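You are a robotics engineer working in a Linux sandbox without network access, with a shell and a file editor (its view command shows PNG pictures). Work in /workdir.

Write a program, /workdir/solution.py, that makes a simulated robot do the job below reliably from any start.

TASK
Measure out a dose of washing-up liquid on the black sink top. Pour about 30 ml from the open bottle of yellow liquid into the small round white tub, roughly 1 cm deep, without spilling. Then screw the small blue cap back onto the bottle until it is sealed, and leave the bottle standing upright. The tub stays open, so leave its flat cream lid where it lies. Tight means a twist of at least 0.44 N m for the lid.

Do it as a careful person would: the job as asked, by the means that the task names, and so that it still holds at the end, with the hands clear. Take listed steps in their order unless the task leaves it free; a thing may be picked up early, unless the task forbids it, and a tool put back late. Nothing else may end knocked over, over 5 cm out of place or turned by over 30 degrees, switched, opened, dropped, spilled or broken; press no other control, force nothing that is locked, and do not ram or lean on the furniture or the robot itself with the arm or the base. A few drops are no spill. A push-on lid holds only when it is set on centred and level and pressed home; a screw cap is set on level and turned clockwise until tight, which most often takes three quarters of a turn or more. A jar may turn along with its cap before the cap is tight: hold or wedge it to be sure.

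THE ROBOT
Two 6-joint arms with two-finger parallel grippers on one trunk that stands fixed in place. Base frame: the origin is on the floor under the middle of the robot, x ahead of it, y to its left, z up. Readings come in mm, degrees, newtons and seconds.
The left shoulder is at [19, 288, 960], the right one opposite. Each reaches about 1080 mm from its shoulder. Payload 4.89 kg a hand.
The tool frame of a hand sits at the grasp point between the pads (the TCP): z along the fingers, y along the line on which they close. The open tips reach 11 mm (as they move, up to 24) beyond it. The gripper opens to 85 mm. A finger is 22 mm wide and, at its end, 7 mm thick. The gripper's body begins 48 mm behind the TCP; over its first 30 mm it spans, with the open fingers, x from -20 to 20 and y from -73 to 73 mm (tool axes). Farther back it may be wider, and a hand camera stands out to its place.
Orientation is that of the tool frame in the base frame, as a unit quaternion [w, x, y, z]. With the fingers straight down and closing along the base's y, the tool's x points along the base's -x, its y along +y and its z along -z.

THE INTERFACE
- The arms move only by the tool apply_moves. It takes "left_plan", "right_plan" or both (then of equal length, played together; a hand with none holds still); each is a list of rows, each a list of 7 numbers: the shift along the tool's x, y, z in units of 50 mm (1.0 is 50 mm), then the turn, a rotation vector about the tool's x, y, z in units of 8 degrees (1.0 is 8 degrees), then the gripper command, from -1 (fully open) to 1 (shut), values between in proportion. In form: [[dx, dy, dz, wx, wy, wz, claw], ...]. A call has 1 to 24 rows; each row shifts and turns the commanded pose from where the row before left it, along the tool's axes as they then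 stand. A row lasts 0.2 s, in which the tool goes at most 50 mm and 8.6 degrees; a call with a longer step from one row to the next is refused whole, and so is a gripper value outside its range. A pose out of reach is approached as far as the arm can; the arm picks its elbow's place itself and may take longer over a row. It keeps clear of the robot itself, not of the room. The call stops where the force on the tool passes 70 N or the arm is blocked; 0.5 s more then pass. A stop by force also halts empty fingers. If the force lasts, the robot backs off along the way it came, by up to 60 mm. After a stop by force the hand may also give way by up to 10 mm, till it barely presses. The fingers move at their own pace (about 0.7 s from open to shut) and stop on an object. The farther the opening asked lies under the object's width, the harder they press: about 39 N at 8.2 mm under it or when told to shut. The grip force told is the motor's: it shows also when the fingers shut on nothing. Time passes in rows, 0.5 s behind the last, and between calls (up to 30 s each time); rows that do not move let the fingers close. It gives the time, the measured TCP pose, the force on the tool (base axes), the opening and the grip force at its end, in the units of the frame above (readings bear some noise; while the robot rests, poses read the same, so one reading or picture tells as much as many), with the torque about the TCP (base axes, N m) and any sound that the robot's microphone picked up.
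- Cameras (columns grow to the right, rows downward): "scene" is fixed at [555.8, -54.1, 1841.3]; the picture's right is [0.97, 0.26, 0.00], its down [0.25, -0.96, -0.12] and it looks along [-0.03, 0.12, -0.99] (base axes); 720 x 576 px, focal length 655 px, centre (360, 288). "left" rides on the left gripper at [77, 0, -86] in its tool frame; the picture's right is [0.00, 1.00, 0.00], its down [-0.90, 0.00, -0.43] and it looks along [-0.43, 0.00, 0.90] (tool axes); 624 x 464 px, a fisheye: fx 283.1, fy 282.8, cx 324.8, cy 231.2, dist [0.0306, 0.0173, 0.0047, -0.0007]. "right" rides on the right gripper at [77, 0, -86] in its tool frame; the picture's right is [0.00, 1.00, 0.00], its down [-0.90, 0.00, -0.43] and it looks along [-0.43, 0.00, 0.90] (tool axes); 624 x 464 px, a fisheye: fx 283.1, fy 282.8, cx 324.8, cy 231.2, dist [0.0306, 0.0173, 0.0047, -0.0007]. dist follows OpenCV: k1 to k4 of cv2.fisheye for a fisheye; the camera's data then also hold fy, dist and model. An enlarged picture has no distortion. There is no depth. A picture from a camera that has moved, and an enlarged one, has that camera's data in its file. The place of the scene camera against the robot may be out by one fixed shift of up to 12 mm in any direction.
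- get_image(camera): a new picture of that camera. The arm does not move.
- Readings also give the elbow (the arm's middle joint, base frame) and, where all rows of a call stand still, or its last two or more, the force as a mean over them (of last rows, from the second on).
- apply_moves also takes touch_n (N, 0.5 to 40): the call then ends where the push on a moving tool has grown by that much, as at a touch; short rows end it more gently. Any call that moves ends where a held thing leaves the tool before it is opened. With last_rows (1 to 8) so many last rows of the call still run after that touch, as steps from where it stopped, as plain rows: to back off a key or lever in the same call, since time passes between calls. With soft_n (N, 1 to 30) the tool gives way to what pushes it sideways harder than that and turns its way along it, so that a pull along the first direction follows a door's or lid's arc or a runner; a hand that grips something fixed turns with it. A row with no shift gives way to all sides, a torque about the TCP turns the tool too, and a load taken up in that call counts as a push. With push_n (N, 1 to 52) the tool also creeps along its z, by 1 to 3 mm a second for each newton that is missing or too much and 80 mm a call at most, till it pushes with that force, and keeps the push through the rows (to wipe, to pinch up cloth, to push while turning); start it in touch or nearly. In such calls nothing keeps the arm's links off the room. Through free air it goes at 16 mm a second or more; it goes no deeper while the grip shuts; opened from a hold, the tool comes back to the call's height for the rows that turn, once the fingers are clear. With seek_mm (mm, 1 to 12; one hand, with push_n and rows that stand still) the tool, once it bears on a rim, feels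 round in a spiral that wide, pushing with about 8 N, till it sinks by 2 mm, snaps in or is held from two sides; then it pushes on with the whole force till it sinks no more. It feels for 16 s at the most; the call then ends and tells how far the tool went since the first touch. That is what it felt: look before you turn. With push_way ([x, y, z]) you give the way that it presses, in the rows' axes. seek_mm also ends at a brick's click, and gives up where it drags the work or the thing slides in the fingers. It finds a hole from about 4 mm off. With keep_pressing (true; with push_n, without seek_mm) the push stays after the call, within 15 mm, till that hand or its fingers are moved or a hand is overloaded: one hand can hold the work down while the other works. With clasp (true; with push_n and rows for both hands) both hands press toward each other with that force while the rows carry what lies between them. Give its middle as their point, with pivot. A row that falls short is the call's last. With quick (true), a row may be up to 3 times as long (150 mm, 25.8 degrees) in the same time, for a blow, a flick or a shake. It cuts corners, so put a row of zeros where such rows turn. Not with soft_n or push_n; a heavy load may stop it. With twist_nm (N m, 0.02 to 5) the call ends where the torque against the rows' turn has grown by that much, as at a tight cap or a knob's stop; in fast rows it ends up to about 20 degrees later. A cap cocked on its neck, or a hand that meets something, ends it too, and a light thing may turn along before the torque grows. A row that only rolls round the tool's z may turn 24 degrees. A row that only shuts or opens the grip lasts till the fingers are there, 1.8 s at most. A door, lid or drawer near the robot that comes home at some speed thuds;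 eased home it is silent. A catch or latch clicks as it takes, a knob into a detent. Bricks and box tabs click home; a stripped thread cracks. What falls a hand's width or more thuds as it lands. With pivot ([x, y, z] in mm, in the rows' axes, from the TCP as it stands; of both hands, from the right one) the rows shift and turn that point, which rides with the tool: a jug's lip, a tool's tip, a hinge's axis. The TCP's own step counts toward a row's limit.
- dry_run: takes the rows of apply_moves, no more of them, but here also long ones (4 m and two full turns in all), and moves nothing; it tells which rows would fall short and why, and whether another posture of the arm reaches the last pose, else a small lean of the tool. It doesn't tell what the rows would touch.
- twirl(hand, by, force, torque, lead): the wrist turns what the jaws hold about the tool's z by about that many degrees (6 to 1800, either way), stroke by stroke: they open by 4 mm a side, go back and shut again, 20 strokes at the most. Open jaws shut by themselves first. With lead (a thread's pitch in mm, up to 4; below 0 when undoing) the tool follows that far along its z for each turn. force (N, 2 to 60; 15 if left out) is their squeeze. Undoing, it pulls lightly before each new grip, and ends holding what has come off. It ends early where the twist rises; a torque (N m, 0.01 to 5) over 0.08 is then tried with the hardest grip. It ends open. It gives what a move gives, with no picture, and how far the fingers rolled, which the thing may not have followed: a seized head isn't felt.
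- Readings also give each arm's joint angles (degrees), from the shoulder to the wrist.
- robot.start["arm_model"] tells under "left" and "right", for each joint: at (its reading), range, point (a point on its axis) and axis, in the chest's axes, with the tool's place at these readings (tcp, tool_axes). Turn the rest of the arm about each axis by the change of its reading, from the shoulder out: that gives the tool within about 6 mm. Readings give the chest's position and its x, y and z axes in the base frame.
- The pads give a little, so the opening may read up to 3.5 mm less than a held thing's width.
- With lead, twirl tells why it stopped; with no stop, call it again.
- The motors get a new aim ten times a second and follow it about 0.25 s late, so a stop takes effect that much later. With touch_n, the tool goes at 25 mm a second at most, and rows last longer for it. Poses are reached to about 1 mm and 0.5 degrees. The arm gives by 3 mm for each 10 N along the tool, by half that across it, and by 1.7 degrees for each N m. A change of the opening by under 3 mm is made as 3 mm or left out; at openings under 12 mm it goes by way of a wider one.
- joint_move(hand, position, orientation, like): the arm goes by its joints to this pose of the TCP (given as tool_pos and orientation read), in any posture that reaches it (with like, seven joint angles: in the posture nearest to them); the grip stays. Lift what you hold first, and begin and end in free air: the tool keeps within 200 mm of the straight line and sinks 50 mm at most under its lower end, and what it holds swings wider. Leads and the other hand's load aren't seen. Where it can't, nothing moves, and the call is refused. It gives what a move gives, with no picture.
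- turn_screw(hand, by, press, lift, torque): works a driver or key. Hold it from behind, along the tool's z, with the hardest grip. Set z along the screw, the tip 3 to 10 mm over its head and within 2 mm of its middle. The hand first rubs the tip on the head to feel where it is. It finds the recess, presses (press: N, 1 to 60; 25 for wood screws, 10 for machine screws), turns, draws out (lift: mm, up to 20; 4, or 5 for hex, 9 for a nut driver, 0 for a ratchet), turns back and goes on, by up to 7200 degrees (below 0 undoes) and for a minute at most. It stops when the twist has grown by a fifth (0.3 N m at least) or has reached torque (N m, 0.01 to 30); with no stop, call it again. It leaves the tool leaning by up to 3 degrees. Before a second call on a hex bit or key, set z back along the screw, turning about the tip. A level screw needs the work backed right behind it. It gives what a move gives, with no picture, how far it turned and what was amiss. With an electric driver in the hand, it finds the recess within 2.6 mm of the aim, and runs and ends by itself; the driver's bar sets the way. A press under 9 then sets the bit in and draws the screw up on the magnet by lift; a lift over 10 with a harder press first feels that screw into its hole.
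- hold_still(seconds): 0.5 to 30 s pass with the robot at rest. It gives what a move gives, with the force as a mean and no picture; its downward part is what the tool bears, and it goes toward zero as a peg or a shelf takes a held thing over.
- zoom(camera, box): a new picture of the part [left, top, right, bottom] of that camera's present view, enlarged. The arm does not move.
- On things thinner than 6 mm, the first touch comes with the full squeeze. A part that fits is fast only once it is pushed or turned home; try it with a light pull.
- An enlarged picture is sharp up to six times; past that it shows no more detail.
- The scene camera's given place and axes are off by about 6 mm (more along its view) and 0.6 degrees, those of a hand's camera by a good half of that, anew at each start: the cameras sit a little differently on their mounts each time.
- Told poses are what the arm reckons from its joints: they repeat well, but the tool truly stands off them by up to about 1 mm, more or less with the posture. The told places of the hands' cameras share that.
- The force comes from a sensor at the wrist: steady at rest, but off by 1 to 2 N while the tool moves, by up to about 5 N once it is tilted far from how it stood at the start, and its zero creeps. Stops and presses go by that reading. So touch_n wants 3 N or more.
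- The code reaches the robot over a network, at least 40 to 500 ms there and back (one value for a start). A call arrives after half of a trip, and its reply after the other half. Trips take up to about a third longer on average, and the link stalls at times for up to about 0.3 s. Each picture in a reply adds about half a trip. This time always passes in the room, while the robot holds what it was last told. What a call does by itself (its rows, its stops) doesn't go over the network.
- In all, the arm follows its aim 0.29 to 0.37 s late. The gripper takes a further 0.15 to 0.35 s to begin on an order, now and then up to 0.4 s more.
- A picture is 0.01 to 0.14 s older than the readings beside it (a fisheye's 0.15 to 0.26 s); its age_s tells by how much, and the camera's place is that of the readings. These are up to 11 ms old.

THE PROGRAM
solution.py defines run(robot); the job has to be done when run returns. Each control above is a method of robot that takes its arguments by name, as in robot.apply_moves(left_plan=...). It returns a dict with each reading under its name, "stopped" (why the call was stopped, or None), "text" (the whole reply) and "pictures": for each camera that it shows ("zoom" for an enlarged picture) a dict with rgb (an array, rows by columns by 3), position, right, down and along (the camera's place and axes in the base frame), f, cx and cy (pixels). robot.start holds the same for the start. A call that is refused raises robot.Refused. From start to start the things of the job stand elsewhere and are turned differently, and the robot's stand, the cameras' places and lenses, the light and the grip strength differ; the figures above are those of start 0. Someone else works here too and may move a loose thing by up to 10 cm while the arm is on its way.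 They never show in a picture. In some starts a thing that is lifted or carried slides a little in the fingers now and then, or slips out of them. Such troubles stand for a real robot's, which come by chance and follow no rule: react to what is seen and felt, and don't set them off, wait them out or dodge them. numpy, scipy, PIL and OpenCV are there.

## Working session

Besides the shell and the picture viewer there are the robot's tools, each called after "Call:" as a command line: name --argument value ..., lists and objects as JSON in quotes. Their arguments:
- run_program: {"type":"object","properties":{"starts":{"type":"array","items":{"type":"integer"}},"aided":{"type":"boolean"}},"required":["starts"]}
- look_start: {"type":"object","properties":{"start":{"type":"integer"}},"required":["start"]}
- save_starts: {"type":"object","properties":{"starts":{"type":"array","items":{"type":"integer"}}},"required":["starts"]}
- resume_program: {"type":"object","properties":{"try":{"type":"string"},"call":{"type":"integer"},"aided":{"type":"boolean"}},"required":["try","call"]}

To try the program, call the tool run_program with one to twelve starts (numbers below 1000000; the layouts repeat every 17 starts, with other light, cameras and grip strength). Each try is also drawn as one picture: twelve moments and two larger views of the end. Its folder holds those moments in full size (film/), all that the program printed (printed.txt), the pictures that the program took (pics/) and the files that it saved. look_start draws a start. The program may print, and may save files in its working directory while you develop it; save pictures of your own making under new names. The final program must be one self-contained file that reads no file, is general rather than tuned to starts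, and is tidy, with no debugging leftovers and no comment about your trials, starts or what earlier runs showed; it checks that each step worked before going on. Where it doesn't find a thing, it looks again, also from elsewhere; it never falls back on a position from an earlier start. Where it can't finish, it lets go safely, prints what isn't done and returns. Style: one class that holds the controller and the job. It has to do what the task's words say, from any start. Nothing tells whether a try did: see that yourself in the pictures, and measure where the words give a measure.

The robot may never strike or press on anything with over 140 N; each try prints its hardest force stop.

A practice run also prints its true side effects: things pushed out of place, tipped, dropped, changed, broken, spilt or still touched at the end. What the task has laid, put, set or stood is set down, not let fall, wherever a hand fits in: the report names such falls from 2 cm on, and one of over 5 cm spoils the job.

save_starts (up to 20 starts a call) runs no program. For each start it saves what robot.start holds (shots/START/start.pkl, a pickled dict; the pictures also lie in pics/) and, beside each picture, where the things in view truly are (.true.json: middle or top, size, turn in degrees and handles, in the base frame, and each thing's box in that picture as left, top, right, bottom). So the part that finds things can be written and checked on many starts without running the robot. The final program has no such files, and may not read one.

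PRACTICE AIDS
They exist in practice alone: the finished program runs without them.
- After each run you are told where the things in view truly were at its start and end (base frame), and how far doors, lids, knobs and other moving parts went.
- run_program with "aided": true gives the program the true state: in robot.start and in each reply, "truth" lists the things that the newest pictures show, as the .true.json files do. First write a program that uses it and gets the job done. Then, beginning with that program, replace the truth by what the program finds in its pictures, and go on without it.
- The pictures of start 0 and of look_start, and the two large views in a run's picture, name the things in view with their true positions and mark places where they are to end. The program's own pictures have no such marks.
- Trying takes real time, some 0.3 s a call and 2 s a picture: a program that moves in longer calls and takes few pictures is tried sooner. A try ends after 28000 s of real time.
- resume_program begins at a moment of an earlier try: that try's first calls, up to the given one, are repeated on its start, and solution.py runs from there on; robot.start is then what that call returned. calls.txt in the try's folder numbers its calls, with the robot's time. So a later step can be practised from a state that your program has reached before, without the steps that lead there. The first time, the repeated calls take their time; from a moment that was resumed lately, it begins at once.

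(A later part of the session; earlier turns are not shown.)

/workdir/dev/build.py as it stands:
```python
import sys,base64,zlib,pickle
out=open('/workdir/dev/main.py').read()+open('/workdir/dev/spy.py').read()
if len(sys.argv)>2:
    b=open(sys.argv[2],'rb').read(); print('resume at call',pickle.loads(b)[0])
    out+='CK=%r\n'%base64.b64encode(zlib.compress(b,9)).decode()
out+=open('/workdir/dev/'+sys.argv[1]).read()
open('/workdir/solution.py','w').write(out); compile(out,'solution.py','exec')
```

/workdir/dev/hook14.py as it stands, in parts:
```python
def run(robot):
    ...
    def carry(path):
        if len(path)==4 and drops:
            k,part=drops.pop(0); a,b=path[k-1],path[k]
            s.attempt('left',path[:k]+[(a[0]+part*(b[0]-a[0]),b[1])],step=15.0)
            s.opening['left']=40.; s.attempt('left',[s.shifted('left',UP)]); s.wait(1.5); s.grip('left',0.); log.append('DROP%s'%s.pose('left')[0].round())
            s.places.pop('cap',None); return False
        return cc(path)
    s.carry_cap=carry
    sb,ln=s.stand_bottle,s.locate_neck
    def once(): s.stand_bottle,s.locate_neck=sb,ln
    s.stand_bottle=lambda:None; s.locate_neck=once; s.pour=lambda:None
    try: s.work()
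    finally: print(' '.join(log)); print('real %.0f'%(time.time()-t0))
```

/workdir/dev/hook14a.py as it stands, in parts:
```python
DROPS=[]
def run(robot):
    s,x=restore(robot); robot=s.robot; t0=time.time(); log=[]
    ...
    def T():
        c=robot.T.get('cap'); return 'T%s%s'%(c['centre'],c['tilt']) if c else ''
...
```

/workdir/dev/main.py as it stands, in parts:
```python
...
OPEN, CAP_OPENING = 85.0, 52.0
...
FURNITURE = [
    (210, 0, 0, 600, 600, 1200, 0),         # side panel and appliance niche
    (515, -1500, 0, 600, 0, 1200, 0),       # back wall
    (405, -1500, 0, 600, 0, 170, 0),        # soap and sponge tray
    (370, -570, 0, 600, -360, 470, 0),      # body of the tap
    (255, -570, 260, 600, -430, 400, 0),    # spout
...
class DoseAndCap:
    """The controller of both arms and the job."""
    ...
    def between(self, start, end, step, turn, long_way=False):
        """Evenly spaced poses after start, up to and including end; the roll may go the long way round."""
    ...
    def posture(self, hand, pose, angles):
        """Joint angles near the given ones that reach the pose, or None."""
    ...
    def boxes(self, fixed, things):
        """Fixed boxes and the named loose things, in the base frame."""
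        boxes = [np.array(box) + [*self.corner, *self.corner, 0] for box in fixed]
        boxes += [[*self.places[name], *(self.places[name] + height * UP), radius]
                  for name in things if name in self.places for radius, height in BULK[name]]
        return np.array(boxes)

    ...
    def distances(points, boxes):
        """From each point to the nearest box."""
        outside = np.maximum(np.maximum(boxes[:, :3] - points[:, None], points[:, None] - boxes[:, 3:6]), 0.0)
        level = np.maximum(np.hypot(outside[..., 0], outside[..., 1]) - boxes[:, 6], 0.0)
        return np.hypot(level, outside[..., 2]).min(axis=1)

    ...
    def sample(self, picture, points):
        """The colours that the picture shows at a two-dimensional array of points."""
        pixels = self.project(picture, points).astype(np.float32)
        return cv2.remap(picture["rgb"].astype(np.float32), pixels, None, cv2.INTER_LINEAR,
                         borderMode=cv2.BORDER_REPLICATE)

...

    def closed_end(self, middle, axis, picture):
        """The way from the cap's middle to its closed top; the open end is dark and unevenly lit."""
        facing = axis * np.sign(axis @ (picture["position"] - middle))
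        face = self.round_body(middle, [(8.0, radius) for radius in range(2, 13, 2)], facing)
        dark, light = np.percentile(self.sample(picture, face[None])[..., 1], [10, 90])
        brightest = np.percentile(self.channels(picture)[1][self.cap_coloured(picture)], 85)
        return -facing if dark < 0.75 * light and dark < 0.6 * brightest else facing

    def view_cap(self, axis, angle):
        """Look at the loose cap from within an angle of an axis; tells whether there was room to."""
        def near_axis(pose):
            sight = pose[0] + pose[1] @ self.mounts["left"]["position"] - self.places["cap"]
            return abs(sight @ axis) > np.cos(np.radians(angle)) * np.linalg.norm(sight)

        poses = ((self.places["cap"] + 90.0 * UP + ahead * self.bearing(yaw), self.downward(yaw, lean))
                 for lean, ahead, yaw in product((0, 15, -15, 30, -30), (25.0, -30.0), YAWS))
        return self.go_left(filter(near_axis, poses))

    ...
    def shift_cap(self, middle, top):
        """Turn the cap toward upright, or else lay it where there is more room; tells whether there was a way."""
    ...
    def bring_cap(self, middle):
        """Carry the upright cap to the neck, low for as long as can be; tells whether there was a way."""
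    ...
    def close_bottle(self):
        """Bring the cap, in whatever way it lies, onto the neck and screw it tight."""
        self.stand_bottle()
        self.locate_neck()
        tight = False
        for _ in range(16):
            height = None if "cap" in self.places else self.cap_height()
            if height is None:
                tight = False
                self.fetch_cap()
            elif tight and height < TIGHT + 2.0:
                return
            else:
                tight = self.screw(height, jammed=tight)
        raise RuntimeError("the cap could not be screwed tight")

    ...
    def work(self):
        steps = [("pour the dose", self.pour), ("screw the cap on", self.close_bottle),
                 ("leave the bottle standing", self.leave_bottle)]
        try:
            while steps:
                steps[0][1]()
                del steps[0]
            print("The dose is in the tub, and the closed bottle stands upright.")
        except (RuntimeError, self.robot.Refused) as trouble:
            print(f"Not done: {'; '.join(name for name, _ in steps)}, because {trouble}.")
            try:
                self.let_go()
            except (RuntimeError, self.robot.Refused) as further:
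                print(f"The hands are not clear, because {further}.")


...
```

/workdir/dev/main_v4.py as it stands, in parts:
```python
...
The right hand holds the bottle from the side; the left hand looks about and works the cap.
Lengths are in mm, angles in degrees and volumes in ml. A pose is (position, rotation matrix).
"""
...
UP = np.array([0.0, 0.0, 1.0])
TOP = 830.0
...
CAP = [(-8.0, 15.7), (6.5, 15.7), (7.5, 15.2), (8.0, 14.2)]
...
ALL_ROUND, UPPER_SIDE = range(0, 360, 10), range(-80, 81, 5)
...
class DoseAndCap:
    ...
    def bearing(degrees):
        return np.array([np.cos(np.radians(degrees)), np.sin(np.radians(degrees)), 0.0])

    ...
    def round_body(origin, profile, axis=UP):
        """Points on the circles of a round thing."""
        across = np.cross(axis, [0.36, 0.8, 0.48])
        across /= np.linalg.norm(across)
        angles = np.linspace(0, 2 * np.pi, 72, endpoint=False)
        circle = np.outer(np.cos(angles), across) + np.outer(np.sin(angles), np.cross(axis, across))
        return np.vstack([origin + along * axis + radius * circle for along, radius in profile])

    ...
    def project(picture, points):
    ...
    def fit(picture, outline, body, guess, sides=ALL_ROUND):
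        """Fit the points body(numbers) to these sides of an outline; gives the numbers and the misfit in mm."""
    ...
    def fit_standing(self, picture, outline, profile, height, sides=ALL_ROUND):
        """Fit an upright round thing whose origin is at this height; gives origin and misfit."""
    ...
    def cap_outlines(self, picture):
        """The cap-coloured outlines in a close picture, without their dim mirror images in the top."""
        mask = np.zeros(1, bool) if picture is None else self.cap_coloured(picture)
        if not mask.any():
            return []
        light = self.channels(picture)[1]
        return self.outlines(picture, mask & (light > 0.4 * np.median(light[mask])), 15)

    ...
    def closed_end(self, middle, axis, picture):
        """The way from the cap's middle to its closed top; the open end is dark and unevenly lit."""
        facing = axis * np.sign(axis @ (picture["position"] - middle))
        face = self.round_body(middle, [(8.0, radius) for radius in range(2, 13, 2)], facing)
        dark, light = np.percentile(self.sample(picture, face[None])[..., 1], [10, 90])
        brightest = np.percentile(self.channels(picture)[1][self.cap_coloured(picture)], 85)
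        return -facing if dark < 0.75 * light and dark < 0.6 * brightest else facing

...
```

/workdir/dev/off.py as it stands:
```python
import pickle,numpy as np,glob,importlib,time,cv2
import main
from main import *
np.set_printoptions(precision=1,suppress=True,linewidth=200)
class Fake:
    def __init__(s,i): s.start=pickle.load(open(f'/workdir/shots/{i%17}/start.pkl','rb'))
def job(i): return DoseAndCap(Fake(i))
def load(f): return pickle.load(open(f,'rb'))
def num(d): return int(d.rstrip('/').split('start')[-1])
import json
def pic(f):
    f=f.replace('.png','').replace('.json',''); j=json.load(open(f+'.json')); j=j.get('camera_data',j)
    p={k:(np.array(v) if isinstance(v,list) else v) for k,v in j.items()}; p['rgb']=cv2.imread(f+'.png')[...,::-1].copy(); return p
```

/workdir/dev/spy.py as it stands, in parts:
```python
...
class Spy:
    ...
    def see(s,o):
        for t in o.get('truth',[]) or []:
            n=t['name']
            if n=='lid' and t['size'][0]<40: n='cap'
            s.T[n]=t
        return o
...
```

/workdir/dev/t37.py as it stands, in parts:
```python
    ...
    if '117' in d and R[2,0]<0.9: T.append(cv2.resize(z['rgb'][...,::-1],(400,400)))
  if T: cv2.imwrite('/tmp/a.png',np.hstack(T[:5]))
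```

```bash
cd /workdir/dev
cat > t41.py <<'E'
from off import *
import sys
s=job(0); T=[]
for d in sys.argv[1:]:
  for f in sorted(glob.glob(f'/workdir/runs/{d}/pics/*_zoom.png')):
    p=pic(f)
    if p['position'][2]>1150 or p['along'][2]>-0.3: continue
    fits=[]
    for o in s.cap_outlines(p):
        m,mis=s.fit_standing(p,o,CAP,TOP+8.,UPPER_SIDE)
        if mis>5: continue
        fits.append((mis,m,UP))
        for t in (0.,60.,120.):
            (x,y,t),mis=s.fit(p,o,lambda l:s.round_body(np.r_[l[:2],TOP+16.],CAP,s.bearing(l[2])),np.r_[m[:2],t],UPPER_SIDE); fits.append((mis,np.array([x,y,TOP+16.]),s.bearing(t)))
    if not fits: continue
    mis,m,ax=min(fits,key=lambda e:e[0])
    if mis>1.6 or ax[2]>.5: continue
    v=p['position']-m; v/=np.linalg.norm(v); c=s.project(p,m).astype(int); h=int(p['f']*26/np.linalg.norm(p['position']-m))
    im=cv2.resize(cv2.getRectSubPix(p['rgb'],(2*h,2*h),tuple(map(float,c))),(220,220))[...,::-1].copy()
    e=s.closed_end(m,ax,p)
    cv2.putText(im,'%s %s %.0f %s'%(d[:3],f[-12:-9],np.degrees(np.arccos(abs(v@ax))),'C' if e@v>0 else 'O'),(2,14),0,0.5,(0,0,255)); T.append(im)
while len(T)%8: T.append(T[0]*0)
cv2.imwrite('/tmp/a.png',np.vstack([np.hstack(T[i:i+8]) for i in range(0,len(T),8)]))
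E
python t41.py 039_start117 025_start14
```

```text
(no output)
```

View /tmp/a.png

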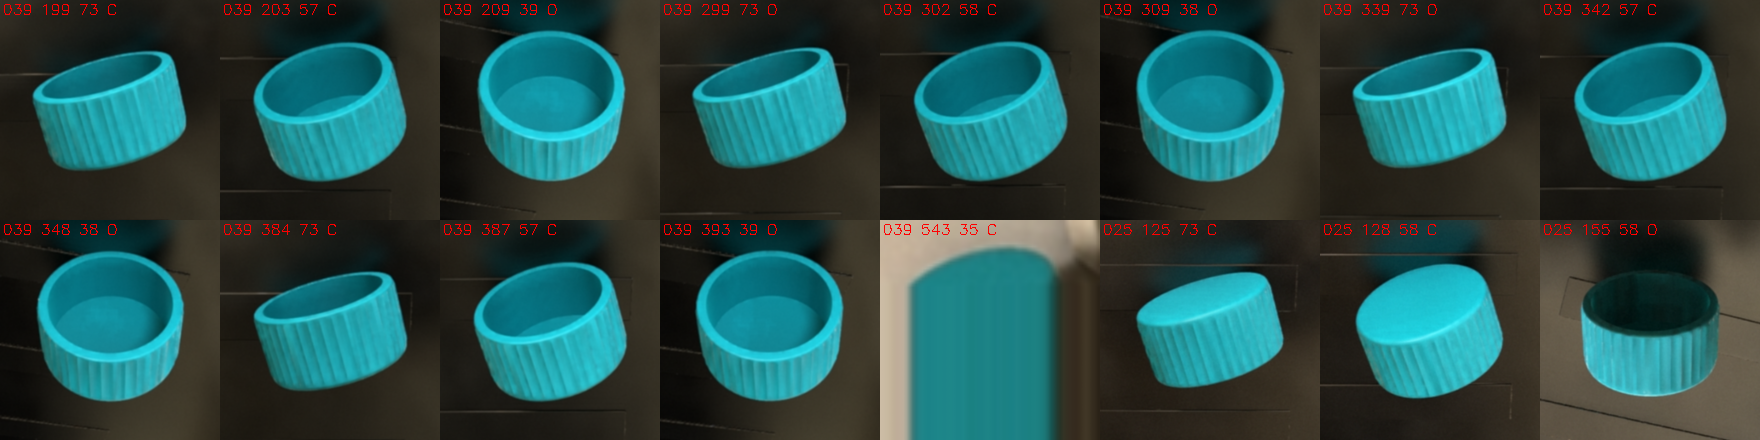

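```bash
cd /workdir/dev; cat > t42.py <<'E'
from off import *
import sys,os
s=job(0); R=[]
def feats(m,ax,p):
    facing=ax*np.sign(ax@(p['position']-m))
    face=s.round_body(m,[(8.0,r) for r in np.arange(0.5,17,0.5)],facing).reshape(-1,72,3)
    g=s.sample(p,face)[...,1]+5; rad=np.arange(0.5,17,0.5)
    far=(face[-1]-m-8*facing)@(p['position']-m)<0
    rim=g[(rad>=12)&(rad<=16.5)].max(0); inner=g[(rad>=9)&(rad<=11.5)].min(0)
    dark,light=np.percentile(g[rad<=12],[10,90])
    return np.median((rim/inner)[far]),np.percentile(rim/inner,25),dark/light
for d in sorted(glob.glob('/workdir/runs/0[23]*')):
  if int(os.path.basename(d)[:3])<23: continue
  for f in sorted(glob.glob(d+'/pics/*_zoom.png')):
    j=json.load(open(f.replace('.png','.json'))); j=j.get('camera_data',j)
    if j['position'][2]>1060 or j['along'][2]>-0.55: continue
    p=pic(f); fits=[]
    for o in s.cap_outlines(p):
        m,mis=s.fit_standing(p,o,CAP,TOP+8.,UPPER_SIDE)
        if mis>5: continue
        fits.append((mis,m,UP))
        for t in (0.,60.,120.):
            (x,y,t),mis=s.fit(p,o,lambda l:s.round_body(np.r_[l[:2],TOP+16.],CAP,s.bearing(l[2])),np.r_[m[:2],t],UPPER_SIDE); fits.append((mis,np.array([x,y,TOP+16.]),s.bearing(t)))
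    if not fits: continue
    mis,m,ax=min(fits,key=lambda e:e[0])
    if mis>1.6: continue
    v=p['position']-m; v/=np.linalg.norm(v); ang=np.degrees(np.arccos(abs(v@ax)))
    if ang>(28 if ax[2]>.5 else 63): continue
    c=s.project(p,m).astype(int); h=int(p['f']*24/np.linalg.norm(p['position']-m))
    im=cv2.resize(cv2.getRectSubPix(p['rgb'],(2*h,2*h),tuple(map(float,c))),(130,130))[...,::-1].copy()
    F=feats(m,ax,p); cv2.putText(im,'%.2f %.2f %.2f'%F,(2,12),0,0.42,(0,0,255)); R.append((F[0],im))
R.sort(key=lambda e:e[0]); T=[r[1] for r in R]
while len(T)%14: T.append(T[0]*0)
cv2.imwrite('/tmp/a.png',np.vstack([np.hstack(T[i:i+14]) for i in range(0,len(T),14)]))
E
python t42.py
```

```text
(no output)
```

View /tmp/a.png

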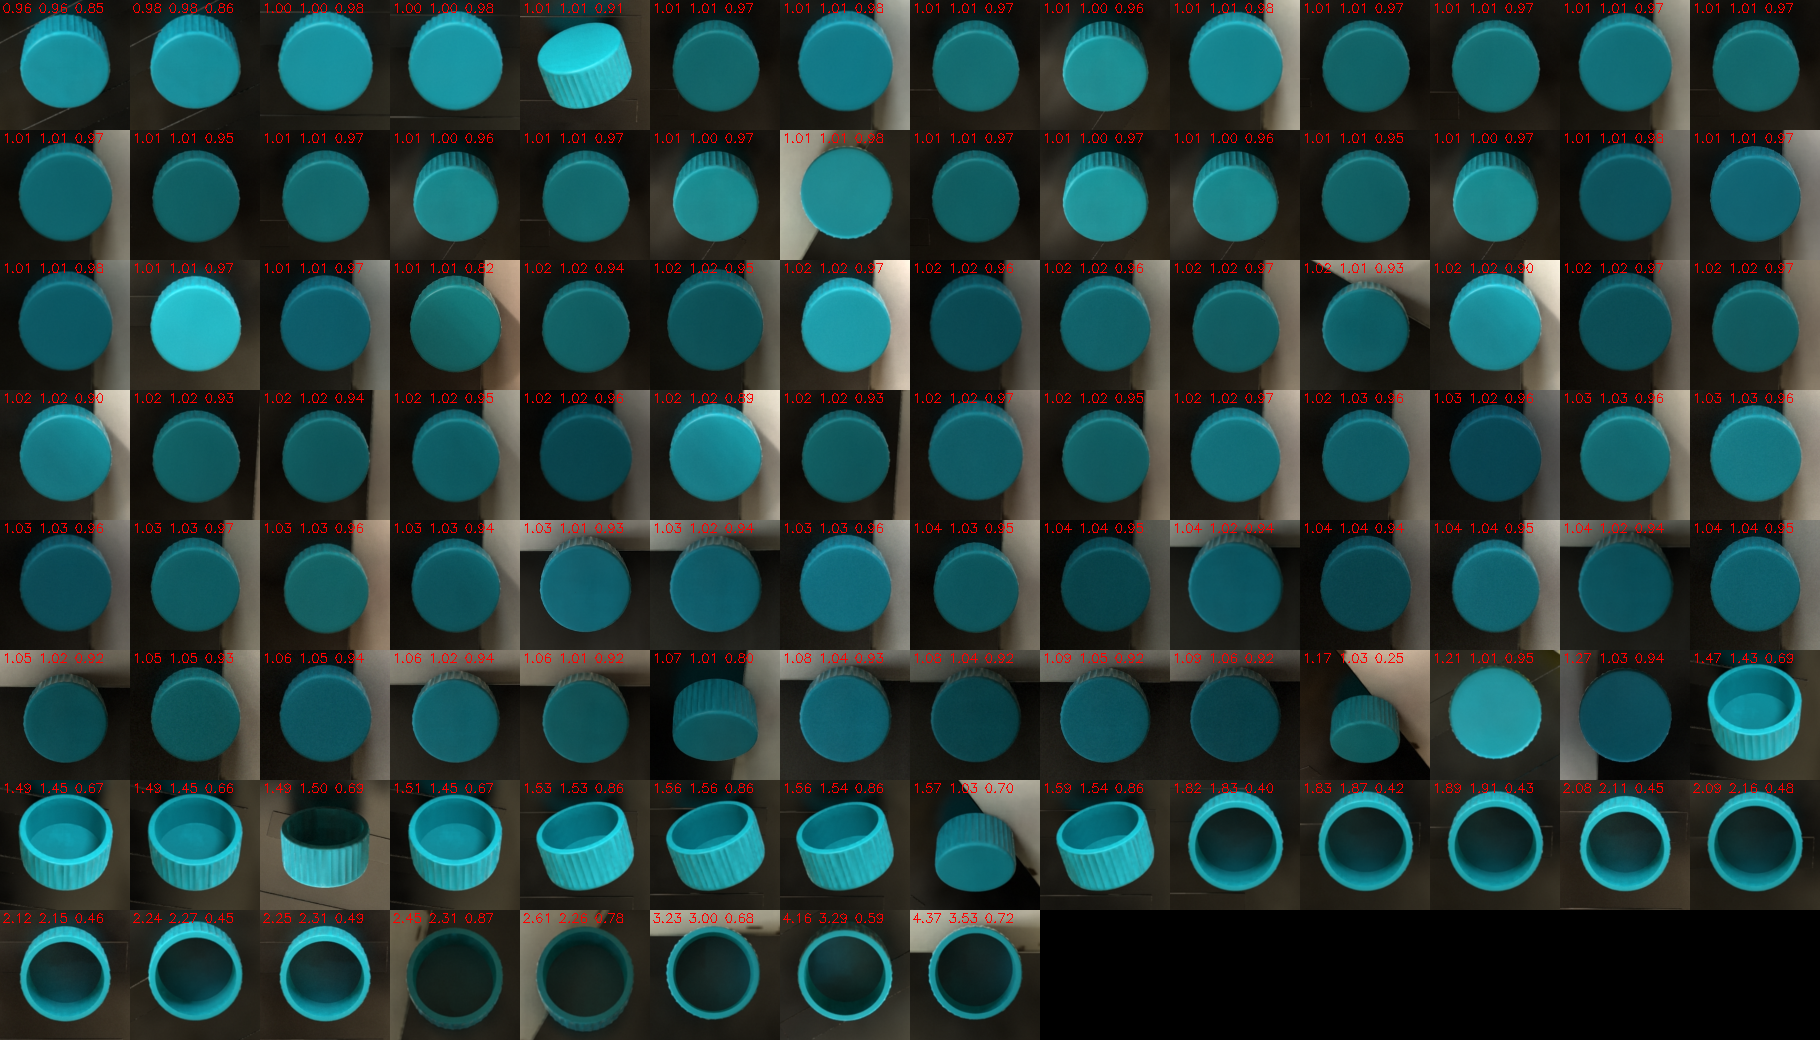

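```bash
cd /workdir/dev; python - <<'E'
s=open('main.py').read()
a=s.index('    def closed_end('); b=s.index('    def view_cap(')
s=s[:a]+'''    def closed_end(self, middle, axis, picture):
        """The way from the cap's middle to its closed top; the open end has a rim lighter than its inside."""
        facing, radii = axis * np.sign(axis @ (picture["position"] - middle)), np.arange(9.0, 17.0, 0.5)
        face = self.round_body(middle, [(8.0, radius) for radius in radii], facing)
        light = self.sample(picture, face.reshape(len(radii), -1, 3))[..., 1] + 5.0
        contrast = light[radii >= 12.0].max(axis=0) / light[radii < 12.0].min(axis=0)
        return -facing if np.percentile(contrast, 25) > 1.22 else facing

'''+s[b:]
open('main.py','w').write(s)
E
cat > t43.py <<'E'
from off import *
import sys
from multiprocessing import Pool
n,D,e=load(sys.argv[1]+'/ck_neck.pkl')
class Stop(Exception): pass
def cell(xy):
    s=DoseAndCap.__new__(DoseAndCap); import copy; s.__dict__.update(copy.deepcopy(D)); s.reaches=lambda h,p:True
    s.opening['left']=CAP_OPENING
    def move(hand,path,**k):
        ang=np.array(s.state['left_joint angles']); pose=s.pose('left')
        for g in path:
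            for pose in s.between(pose,g,50.,20.): ang=s.posture('left',pose,ang)
        x,y,z,w=Rotation.from_matrix(pose[1]).as_quat(); s.state=dict(s.state,left_tool_pos=pose[0],left_orientation=[w,x,y,z]); s.state['left_joint angles']=ang
    s.move=move
    def pick(*a): raise Stop
    s.pick_cap=pick
    s.places['cap']=s.corner+[*xy,0]; m=s.places['cap']+8*UP
    if s.distances(m[None],s.boxes(FURNITURE,('tub',)))[0]<16 or np.linalg.norm((m-s.ring)[:2])<45: return '#'
    if not s.view_cap(UP,27.): return 'v'
    try: s.bring_cap(m)
    except Stop: return '.'
    try: s.shift_cap(m,UP)
    except Stop: return 's'
    return 'X'
if __name__=='__main__':
    xs=range(300,10,-30); ys=range(150,-301,-30)
    with Pool(8) as P: R=P.map(cell,[(x,y) for x in xs for y in ys],1)
    print('ring',D['ring']-D['corner'],'y from 150 to -300')
    for i,x in enumerate(xs): print('%3d'%x,' '.join(R[i*len(ys):(i+1)*len(ys)]))
E
nproc; time python t43.py ../runs/036_start117
```

```text
2
ring [ 155.5 -230.   191. ] y from 150 to -300
300 # # # # # # v X s X s . X X X #
270 # # # # # # v s . . . . . . . X
240 # # # # # # X . . . . X X X . X
210 # # # # # # X . . . . X X v X X
180 v v v v X X . . . . . X # # v X
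150 v v s s s . . . . . . . # # # v
120 v s . . . . . . . . . X # # v v
 90 v s . . . . . . . . . . X v v v
 60 X . . . . . . . . . . . . v v v
 30 . . . . . . . . . . . . . . X X
real	2m2.174s
user	4m1.117s
sys	0m0.668s
```

```bash
cd /workdir/dev; sed -i 's/^        for _ in range(16):$/        for _ in range(24):/' main.py; python build.py hook14a.py ../runs/034_start123/ck_neck.pkl
```

```text
resume at call 67
```

Call:
resume_program --try "034_start123" --call 67 --aided true

```text
start 123: the program ran to its end; ended at 371 s after 144 calls; force stops 0; side effects: none; picture: runs/040_start123/film.png
truly, at the start (base frame, mm): detergent bottle middle [696.0, 108.0, 934.0], turned -120.0 degrees; food tub middle [561.0, -165.0, 844.0], turned 164.0 degrees; silicone spoon middle [550.0, 398.0, 965.0], turned -90.0 degrees; silicone spoon middle [503.0, 445.0, 966.0], turned 180.0 degrees; air fryer timer dial middle [748.0, 297.0, 1066.0], turned to 0.0 degrees (shut 0.0, open 270.0); silicone spoon middle [597.0, 445.0, 965.0], turned 0.0 degrees; air fryer temperature dial middle [748.0, 387.0, 1066.0], turned to 0.0 degrees (shut 0.0, open 270.0); white cloth middle [545.0, 599.0, 1264.0], its own corners [[448.0, 604.0, 955.0], [642.0, 595.0, 947.0], [653.0, 616.0, 1160.0], [446.0, 606.0, 1156.0]], 3% lying open; silicone spoon middle [550.0, 491.0, 961.0], turned 89.0 degrees; squashed roll of baking paper middle [830.0, 390.0, 1176.0], turned -90.0 degrees; utensil pot middle [550.0, 445.0, 898.0], turned -90.0 degrees; lid middle [570.0, 170.0, 838.0], turned -90.0 degrees; air fryer basket middle [804.0, 342.0, 922.0], slid to 0.0 (shut 0.0, open 145.0)
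truly, at the end (base frame, mm): detergent bottle middle [639.0, -41.0, 934.0], turned -124.0 degrees; food tub middle [561.0, -165.0, 844.0], turned 164.0 degrees; lid middle [639.0, -41.0, 1034.0], turned -19.0 degrees; silicone spoon middle [503.0, 445.0, 966.0], turned 180.0 degrees; silicone spoon middle [550.0, 398.0, 965.0], turned -90.0 degrees; lid middle [770.0, -50.0, 835.0], turned -90.0 degrees; white cloth middle [545.0, 599.0, 1264.0], its own corners [[448.0, 604.0, 955.0], [642.0, 595.0, 947.0], [653.0, 616.0, 1160.0], [446.0, 606.0, 1156.0]], 3% lying open; soap dispenser pump middle [920.0, -131.0, 988.0], slid to -0.0 (shut 0.0, open 13.0); silicone spoon middle [597.0, 445.0, 965.0], turned 0.0 degrees; silicone spoon middle [550.0, 491.0, 961.0], turned 89.0 degrees; kitchen tap lever middle [900.0, -269.0, 1029.0], turned to 0.0 degrees (shut 0.0, open 90.0); air fryer timer dial middle [748.0, 297.0, 1066.0], turned to 0.0 degrees (shut 0.0, open 270.0); air fryer temperature dial middle [748.0, 387.0, 1066.0], turned to 0.0 degrees (shut 0.0, open 270.0); utensil pot middle [550.0, 445.0, 898.0], turned -90.0 degrees; soap dispenser middle [920.0, -141.0, 898.0], turned -90.0 degrees; squashed roll of baking paper middle [830.0, 390.0, 1176.0], turned -90.0 degrees
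truly, parts that move: air fryer timer dial turns from 0 (shut) to 270 (open) degrees: 0 at the start, 0 to 0 on the way, 0 at the end; air fryer temperature dial turns from 0 (shut) to 270 (open) degrees: 0 at the start, 0 to 0 on the way, 0 at the end; air fryer basket slides from 0 (shut) to 145 (open) mm: 0 at the start, 0 to 0 on the way, 0 at the end; kitchen tap lever turns from 0 (shut) to 90 (open) degrees: 0 at the start, 0 to 0 on the way, 0 at the end; soap dispenser pump slides from 0 (shut) to 13 (open) mm: -0 at the start, -0 to -0 on the way, -0 at the end
The dose is in the tub, and the closed bottle stands upright.

#70 cap([571. 170.6 838. ],[0. 0. 1.])T[570.0, 170.0, 838.0]0 pick(0,35)True shiftTrue 
#90 cap([600.4 98.6 846. ],[-1. -0.3 -0. ])T[600.0, 98.0, 846.0]88 pick(195.0,0)True shiftTrue 
#126 cap([596.7 97.4 838. ],[-0. -0. -1.])T[595.0, 97.0, 838.0]180 pick(0,35)True shiftTrue 
#146 cap([597.1 101.4 846. ],[1. 0.3 0. ])T[597.0, 101.0, 846.0]90 pick(195.2,0)True shiftTrue 
#182 cap([597.3 96.6 838. ],[0. 0. 1.])T[596.0, 96.0, 838.0]0 pick(-30,0)True seatTrue h15.5 screwTrue h12.5 h12.5
real 515
```

```bash
cd /workdir/dev; python - <<'E'
s=open('hook14.py').read()
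s="DROPS=[]\n"+s.replace("    sb,ln=s.stand_bottle,s.locate_neck\n","""    ch=s.cap_height; lies=[1]
    def height():
        h=ch()
        if h is not None and h<13.5 and lies: lies.pop(); return h+2.6
        return h
    s.cap_height=height; tw=robot.r.twirl
    def twirl(**k):
        robot.n+=1; r=robot.see(tw(**k)); log.append('\\n'+r['text'][:230]+' w%.0f z%.0f'%(r['left_grip_width'],r['left_tool_pos'][2])+T()); return r
    robot.twirl=twirl
    sb,ln=s.stand_bottle,s.locate_neck
""")
open('hook14b.py','w').write(s)
E
python build.py hook14b.py ../runs/034_start123/ck_neck.pkl
```

```text
resume at call 67
```

Call:
resume_program --try "034_start123" --call 67 --aided true

```text
start 123: the program ran to its end; ended at 274 s after 46 calls; force stops 0; side effects: none; picture: runs/041_start123/film.png
truly, at the start (base frame, mm): detergent bottle middle [696.0, 108.0, 934.0], turned -120.0 degrees; food tub middle [561.0, -165.0, 844.0], turned 164.0 degrees; silicone spoon middle [550.0, 398.0, 965.0], turned -90.0 degrees; silicone spoon middle [503.0, 445.0, 966.0], turned 180.0 degrees; air fryer timer dial middle [748.0, 297.0, 1066.0], turned to 0.0 degrees (shut 0.0, open 270.0); silicone spoon middle [597.0, 445.0, 965.0], turned 0.0 degrees; air fryer temperature dial middle [748.0, 387.0, 1066.0], turned to 0.0 degrees (shut 0.0, open 270.0); white cloth middle [545.0, 599.0, 1264.0], its own corners [[448.0, 604.0, 955.0], [642.0, 595.0, 947.0], [653.0, 616.0, 1160.0], [446.0, 606.0, 1156.0]], 3% lying open; silicone spoon middle [550.0, 491.0, 961.0], turned 89.0 degrees; squashed roll of baking paper middle [830.0, 390.0, 1176.0], turned -90.0 degrees; utensil pot middle [550.0, 445.0, 898.0], turned -90.0 degrees; lid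 middle [570.0, 170.0, 838.0], turned -90.0 degrees; air fryer basket middle [804.0, 342.0, 922.0], slid to 0.0 (shut 0.0, open 145.0)
truly, at the end (base frame, mm): detergent bottle middle [638.0, -42.0, 934.0], turned -111.0 degrees; food tub middle [561.0, -165.0, 844.0], turned 164.0 degrees; lid middle [638.0, -42.0, 1033.0], turned 37.0 degrees; silicone spoon middle [503.0, 445.0, 966.0], turned 180.0 degrees; silicone spoon middle [550.0, 398.0, 965.0], turned -90.0 degrees; white cloth middle [545.0, 599.0, 1264.0], its own corners [[448.0, 604.0, 955.0], [642.0, 595.0, 947.0], [653.0, 616.0, 1160.0], [446.0, 606.0, 1156.0]], 3% lying open; lid middle [770.0, -50.0, 835.0], turned -90.0 degrees; silicone spoon middle [597.0, 445.0, 965.0], turned 0.0 degrees; silicone spoon middle [550.0, 491.0, 961.0], turned 89.0 degrees; soap dispenser pump middle [920.0, -131.0, 988.0], slid to -0.0 (shut 0.0, open 13.0); kitchen tap lever middle [900.0, -269.0, 1029.0], turned to 0.0 degrees (shut 0.0, open 90.0); air fryer temperature dial middle [748.0, 387.0, 1066.0], turned to 0.0 degrees (shut 0.0, open 270.0); utensil pot middle [550.0, 445.0, 898.0], turned -90.0 degrees; soap dispenser middle [920.0, -141.0, 898.0], turned -90.0 degrees; squashed roll of baking paper middle [830.0, 390.0, 1176.0], turned -90.0 degrees
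truly, parts that move: air fryer timer dial turns from 0 (shut) to 270 (open) degrees: 0 at the start, 0 to 0 on the way, 0 at the end; air fryer temperature dial turns from 0 (shut) to 270 (open) degrees: 0 at the start, 0 to 0 on the way, 0 at the end; air fryer basket slides from 0 (shut) to 145 (open) mm: 0 at the start, 0 to 0 on the way, 0 at the end; soap dispenser pump slides from 0 (shut) to 13 (open) mm: -0 at the start, -0 to -0 on the way, -0 at the end; kitchen tap lever turns from 0 (shut) to 90 (open) degrees: 0 at the start, 0 to 0 on the way, 0 at the end
The dose is in the tub, and the closed bottle stands upright.

#70 cap([570.8 170.5 838. ],[0. 0. 1.])T[570.0, 170.0, 838.0]0 pick(-90,-15)True seatTrue h15.5 
t: 193.0
left_tool_pos: [639.0, -41.8, 1051.2]
left_orientation: [0.001, 0.278, 0.961, -0.001]
left_force: [-0.4, 0.5, -0.3]
left_mean force: [-0.25, 0.38, -0.32]
left_torque: [-0.07, -0.02, 0.02]
left_grip_width: 47.3
left_grip_f w47 z1051T[638.0, -42.0, 1034.0]0 screwTrue h12.5 
t: 226.5
left_tool_pos: [638.5, -42.0, 1060.9]
left_orientation: [-0.001, 0.863, -0.504, -0.001]
left_force: [0.0, 0.1, -0.8]
left_torque: [-0.02, 0.02, 0.0]
left_grip_width: 31.7
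left_grip_force: 40.0
left_joint angles: [28.2, 33 w32 z1061T[638.0, -42.0, 1042.0]0 seatTrue 
t: 250.5
left_tool_pos: [638.2, -42.0, 1053.1]
left_orientation: [-0.001, 0.725, 0.689, -0.001]
left_force: [0.0, 0.3, -0.9]
left_mean force: [0.07, 0.4, -0.81]
left_torque: [-0.05, 0.02, 0.02]
left_grip_width: 47.3
left_grip_forc w47 z1053T[638.0, -42.0, 1034.0]0 screwTrue h12.2 h12.2
real 297
```

```bash
cd /workdir/dev; python - <<'E'
s=open('main.py').read()
s=s.replace("except (RuntimeError, self.robot.Refused) as trouble:","except Exception as trouble:")
open('main.py','w').write(s)
import re,ast
t=ast.parse(s)
print('long',[i+1 for i,l in enumerate(s.split('\n')) if len(l)>120])
names=[n.name for n in ast.walk(t) if isinstance(n,ast.FunctionDef)]+[x.id for n in t.body if isinstance(n,ast.Assign) for x in ast.walk(n.targets[0]) if isinstance(x,ast.Name)]
print('unused',[n for n in names if len(re.findall(r'\b'+n+r'\b',s))<2])
print(len(s.split('\n')))
E
python -m pyflakes main.py 2>&1 | head; sed -n '/def take_bottle/,/def find_things/p;/def regrip/,/def route/p;/    def dose/,/the cap$/p' main.py; sed -n 27,40p main.py
```

```text
long []
unused ['run', '__init__']
1202
python3.13: No module named pyflakes
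    def take_bottle(self):
        """Come at the bottle from the side, looking again on the way, and grip it."""
        def approach(heading):
            return [self.overhead("right"), self.before_bottle(heading, 120.0, 170.0),
                    self.before_bottle(heading, 120.0, 50.0), self.before_bottle(heading, 70.0, 0.0),
                    self.before_bottle(heading, 0.0, 0.0)]

        for _ in range(4):
            heading = self.choose((30, 40, 20, 50, 10, 60, 0, 70, -15), lambda heading: self.clearance(
                "right", approach(heading), things=("tub", "lid")))
            if heading is None:
                raise RuntimeError("there is no room to take the bottle")
            self.move("right", approach(heading)[:2])
            for leg, step in ((2, 30.0), (3, 25.0), (4, 15.0)):
                if not self.sight_bottle(30.0):
                    break
                self.move("right", [approach(heading)[leg]], step=step)
            else:
                if self.close_on_bottle():
                    return
            self.find_again()
        raise RuntimeError("the bottle could not be gripped")

    def find_things(self):
    def regrip(self):
        """Stand the bottle where it is and take a fresh, straight hold of it."""
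        self.set_down()
        lag = self.held[1] * (RING_HEIGHT / self.held[0] - 1.0)
        if abs(lag) > 3.0:
            # A foot that dragged on the top has left the bottle leaning.
            self.attempt("right", [self.shifted("right", -lag * self.pose("right")[1][:, 1])], step=4.0)
        self.held = GRASP
        self.places["bottle"] = np.r_[self.neck()[:2], TOP]
        self.grip("right", 78.0)
        self.held = None
        if not self.close_on_bottle():
            self.find_again()
            self.take_bottle()

    def route(self, start, goal):
    def dose(self):
        """Pour in portions; after each, tilt well back and measure the liquid in the bottle and in the tub.

        The tub's level lags while the thick liquid spreads, and the bottle's is unclear while it is stirred up.
        """
        volume, asked, poured = self.measure_volume(), 0.0, 0.0
        dry = self.tilt_for(volume, 0.0) - 11.0
        home = np.r_[self.neck()[:2], TOP], self.heading()
        heading, (in_tub, at_first) = self.aim(dry, home)
        for _ in range(12):
            portion = min(DOSE - poured, 11.0)
            asked += portion
            steepest = self.tilt_for(volume - poured - portion, 7.0)
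            self.tilt_to(heading, [min(self.tilt_for(volume - asked, 4.5), steepest)], turn=2.0)
            self.wait(float(np.clip((ENOUGH - poured) / FLOW, 0.5, 6.0)))
            self.tilt_to(heading, [dry], turn=3.0)
            self.wait(3.0)
            sight = self.watch()
            if sight is None:
                self.right_bottle(heading)
                heading, sight = self.aim(dry, home)
            risen, (in_tub, in_bottle) = sight[0] > max(in_tub + 2.0, 10.0), sight
            poured = poured + LEAST if in_bottle is None else (at_first or volume) - in_bottle
            poured = np.clip(poured, in_tub, in_tub + LAG if risen else np.inf)
            if poured >= ENOUGH:
                break
        self.right_bottle(heading)
        if poured < ENOUGH or in_tub < DOSE / 3.0:
            raise RuntimeError("the dose is not seen in the tub")
        return poured

    # ------------------------------------------------------------------ the cap
GRASP = np.array([86.0, 0.0, -6.0])     # the neck ring in the right hand's tool frame
CARRY = 20.0                            # the bottle's foot over the top while it is carried
TRANSIT = 1115.0                        # a height at which a hand passes over the bottle
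OPEN, CAP_OPENING = 85.0, 52.0
TIP = 23.5                              # the finger tips beyond the TCP when they hold the cap
MARGIN = 15.0
ON_RIM, SEATED, TIGHT = 25.0, 16.0, 12.5    # the cap's middle over the neck ring
PITCH, TORQUE = 3.0, 0.6                # the torque is in N m; the cap seals from 0.44 on
DOSE, ENOUGH, LEAST = 30.0, 27.5, 3.5   # past ENOUGH, even the LEAST portion would overshoot
FLOW = 2.5                              # the most that a thin stream gives, in ml a second
LAG = 6.0                               # the most that a rising level in the tub shows too little
FULL = 405.0                            # the bottle's content up to its neck
TUB_AREA = 3.55                         # ml for each mm of depth
```

```bash
cd /workdir/dev; cp main.py main_v5.py; cp main.py ../solution.py
```

```text
(no output)
```

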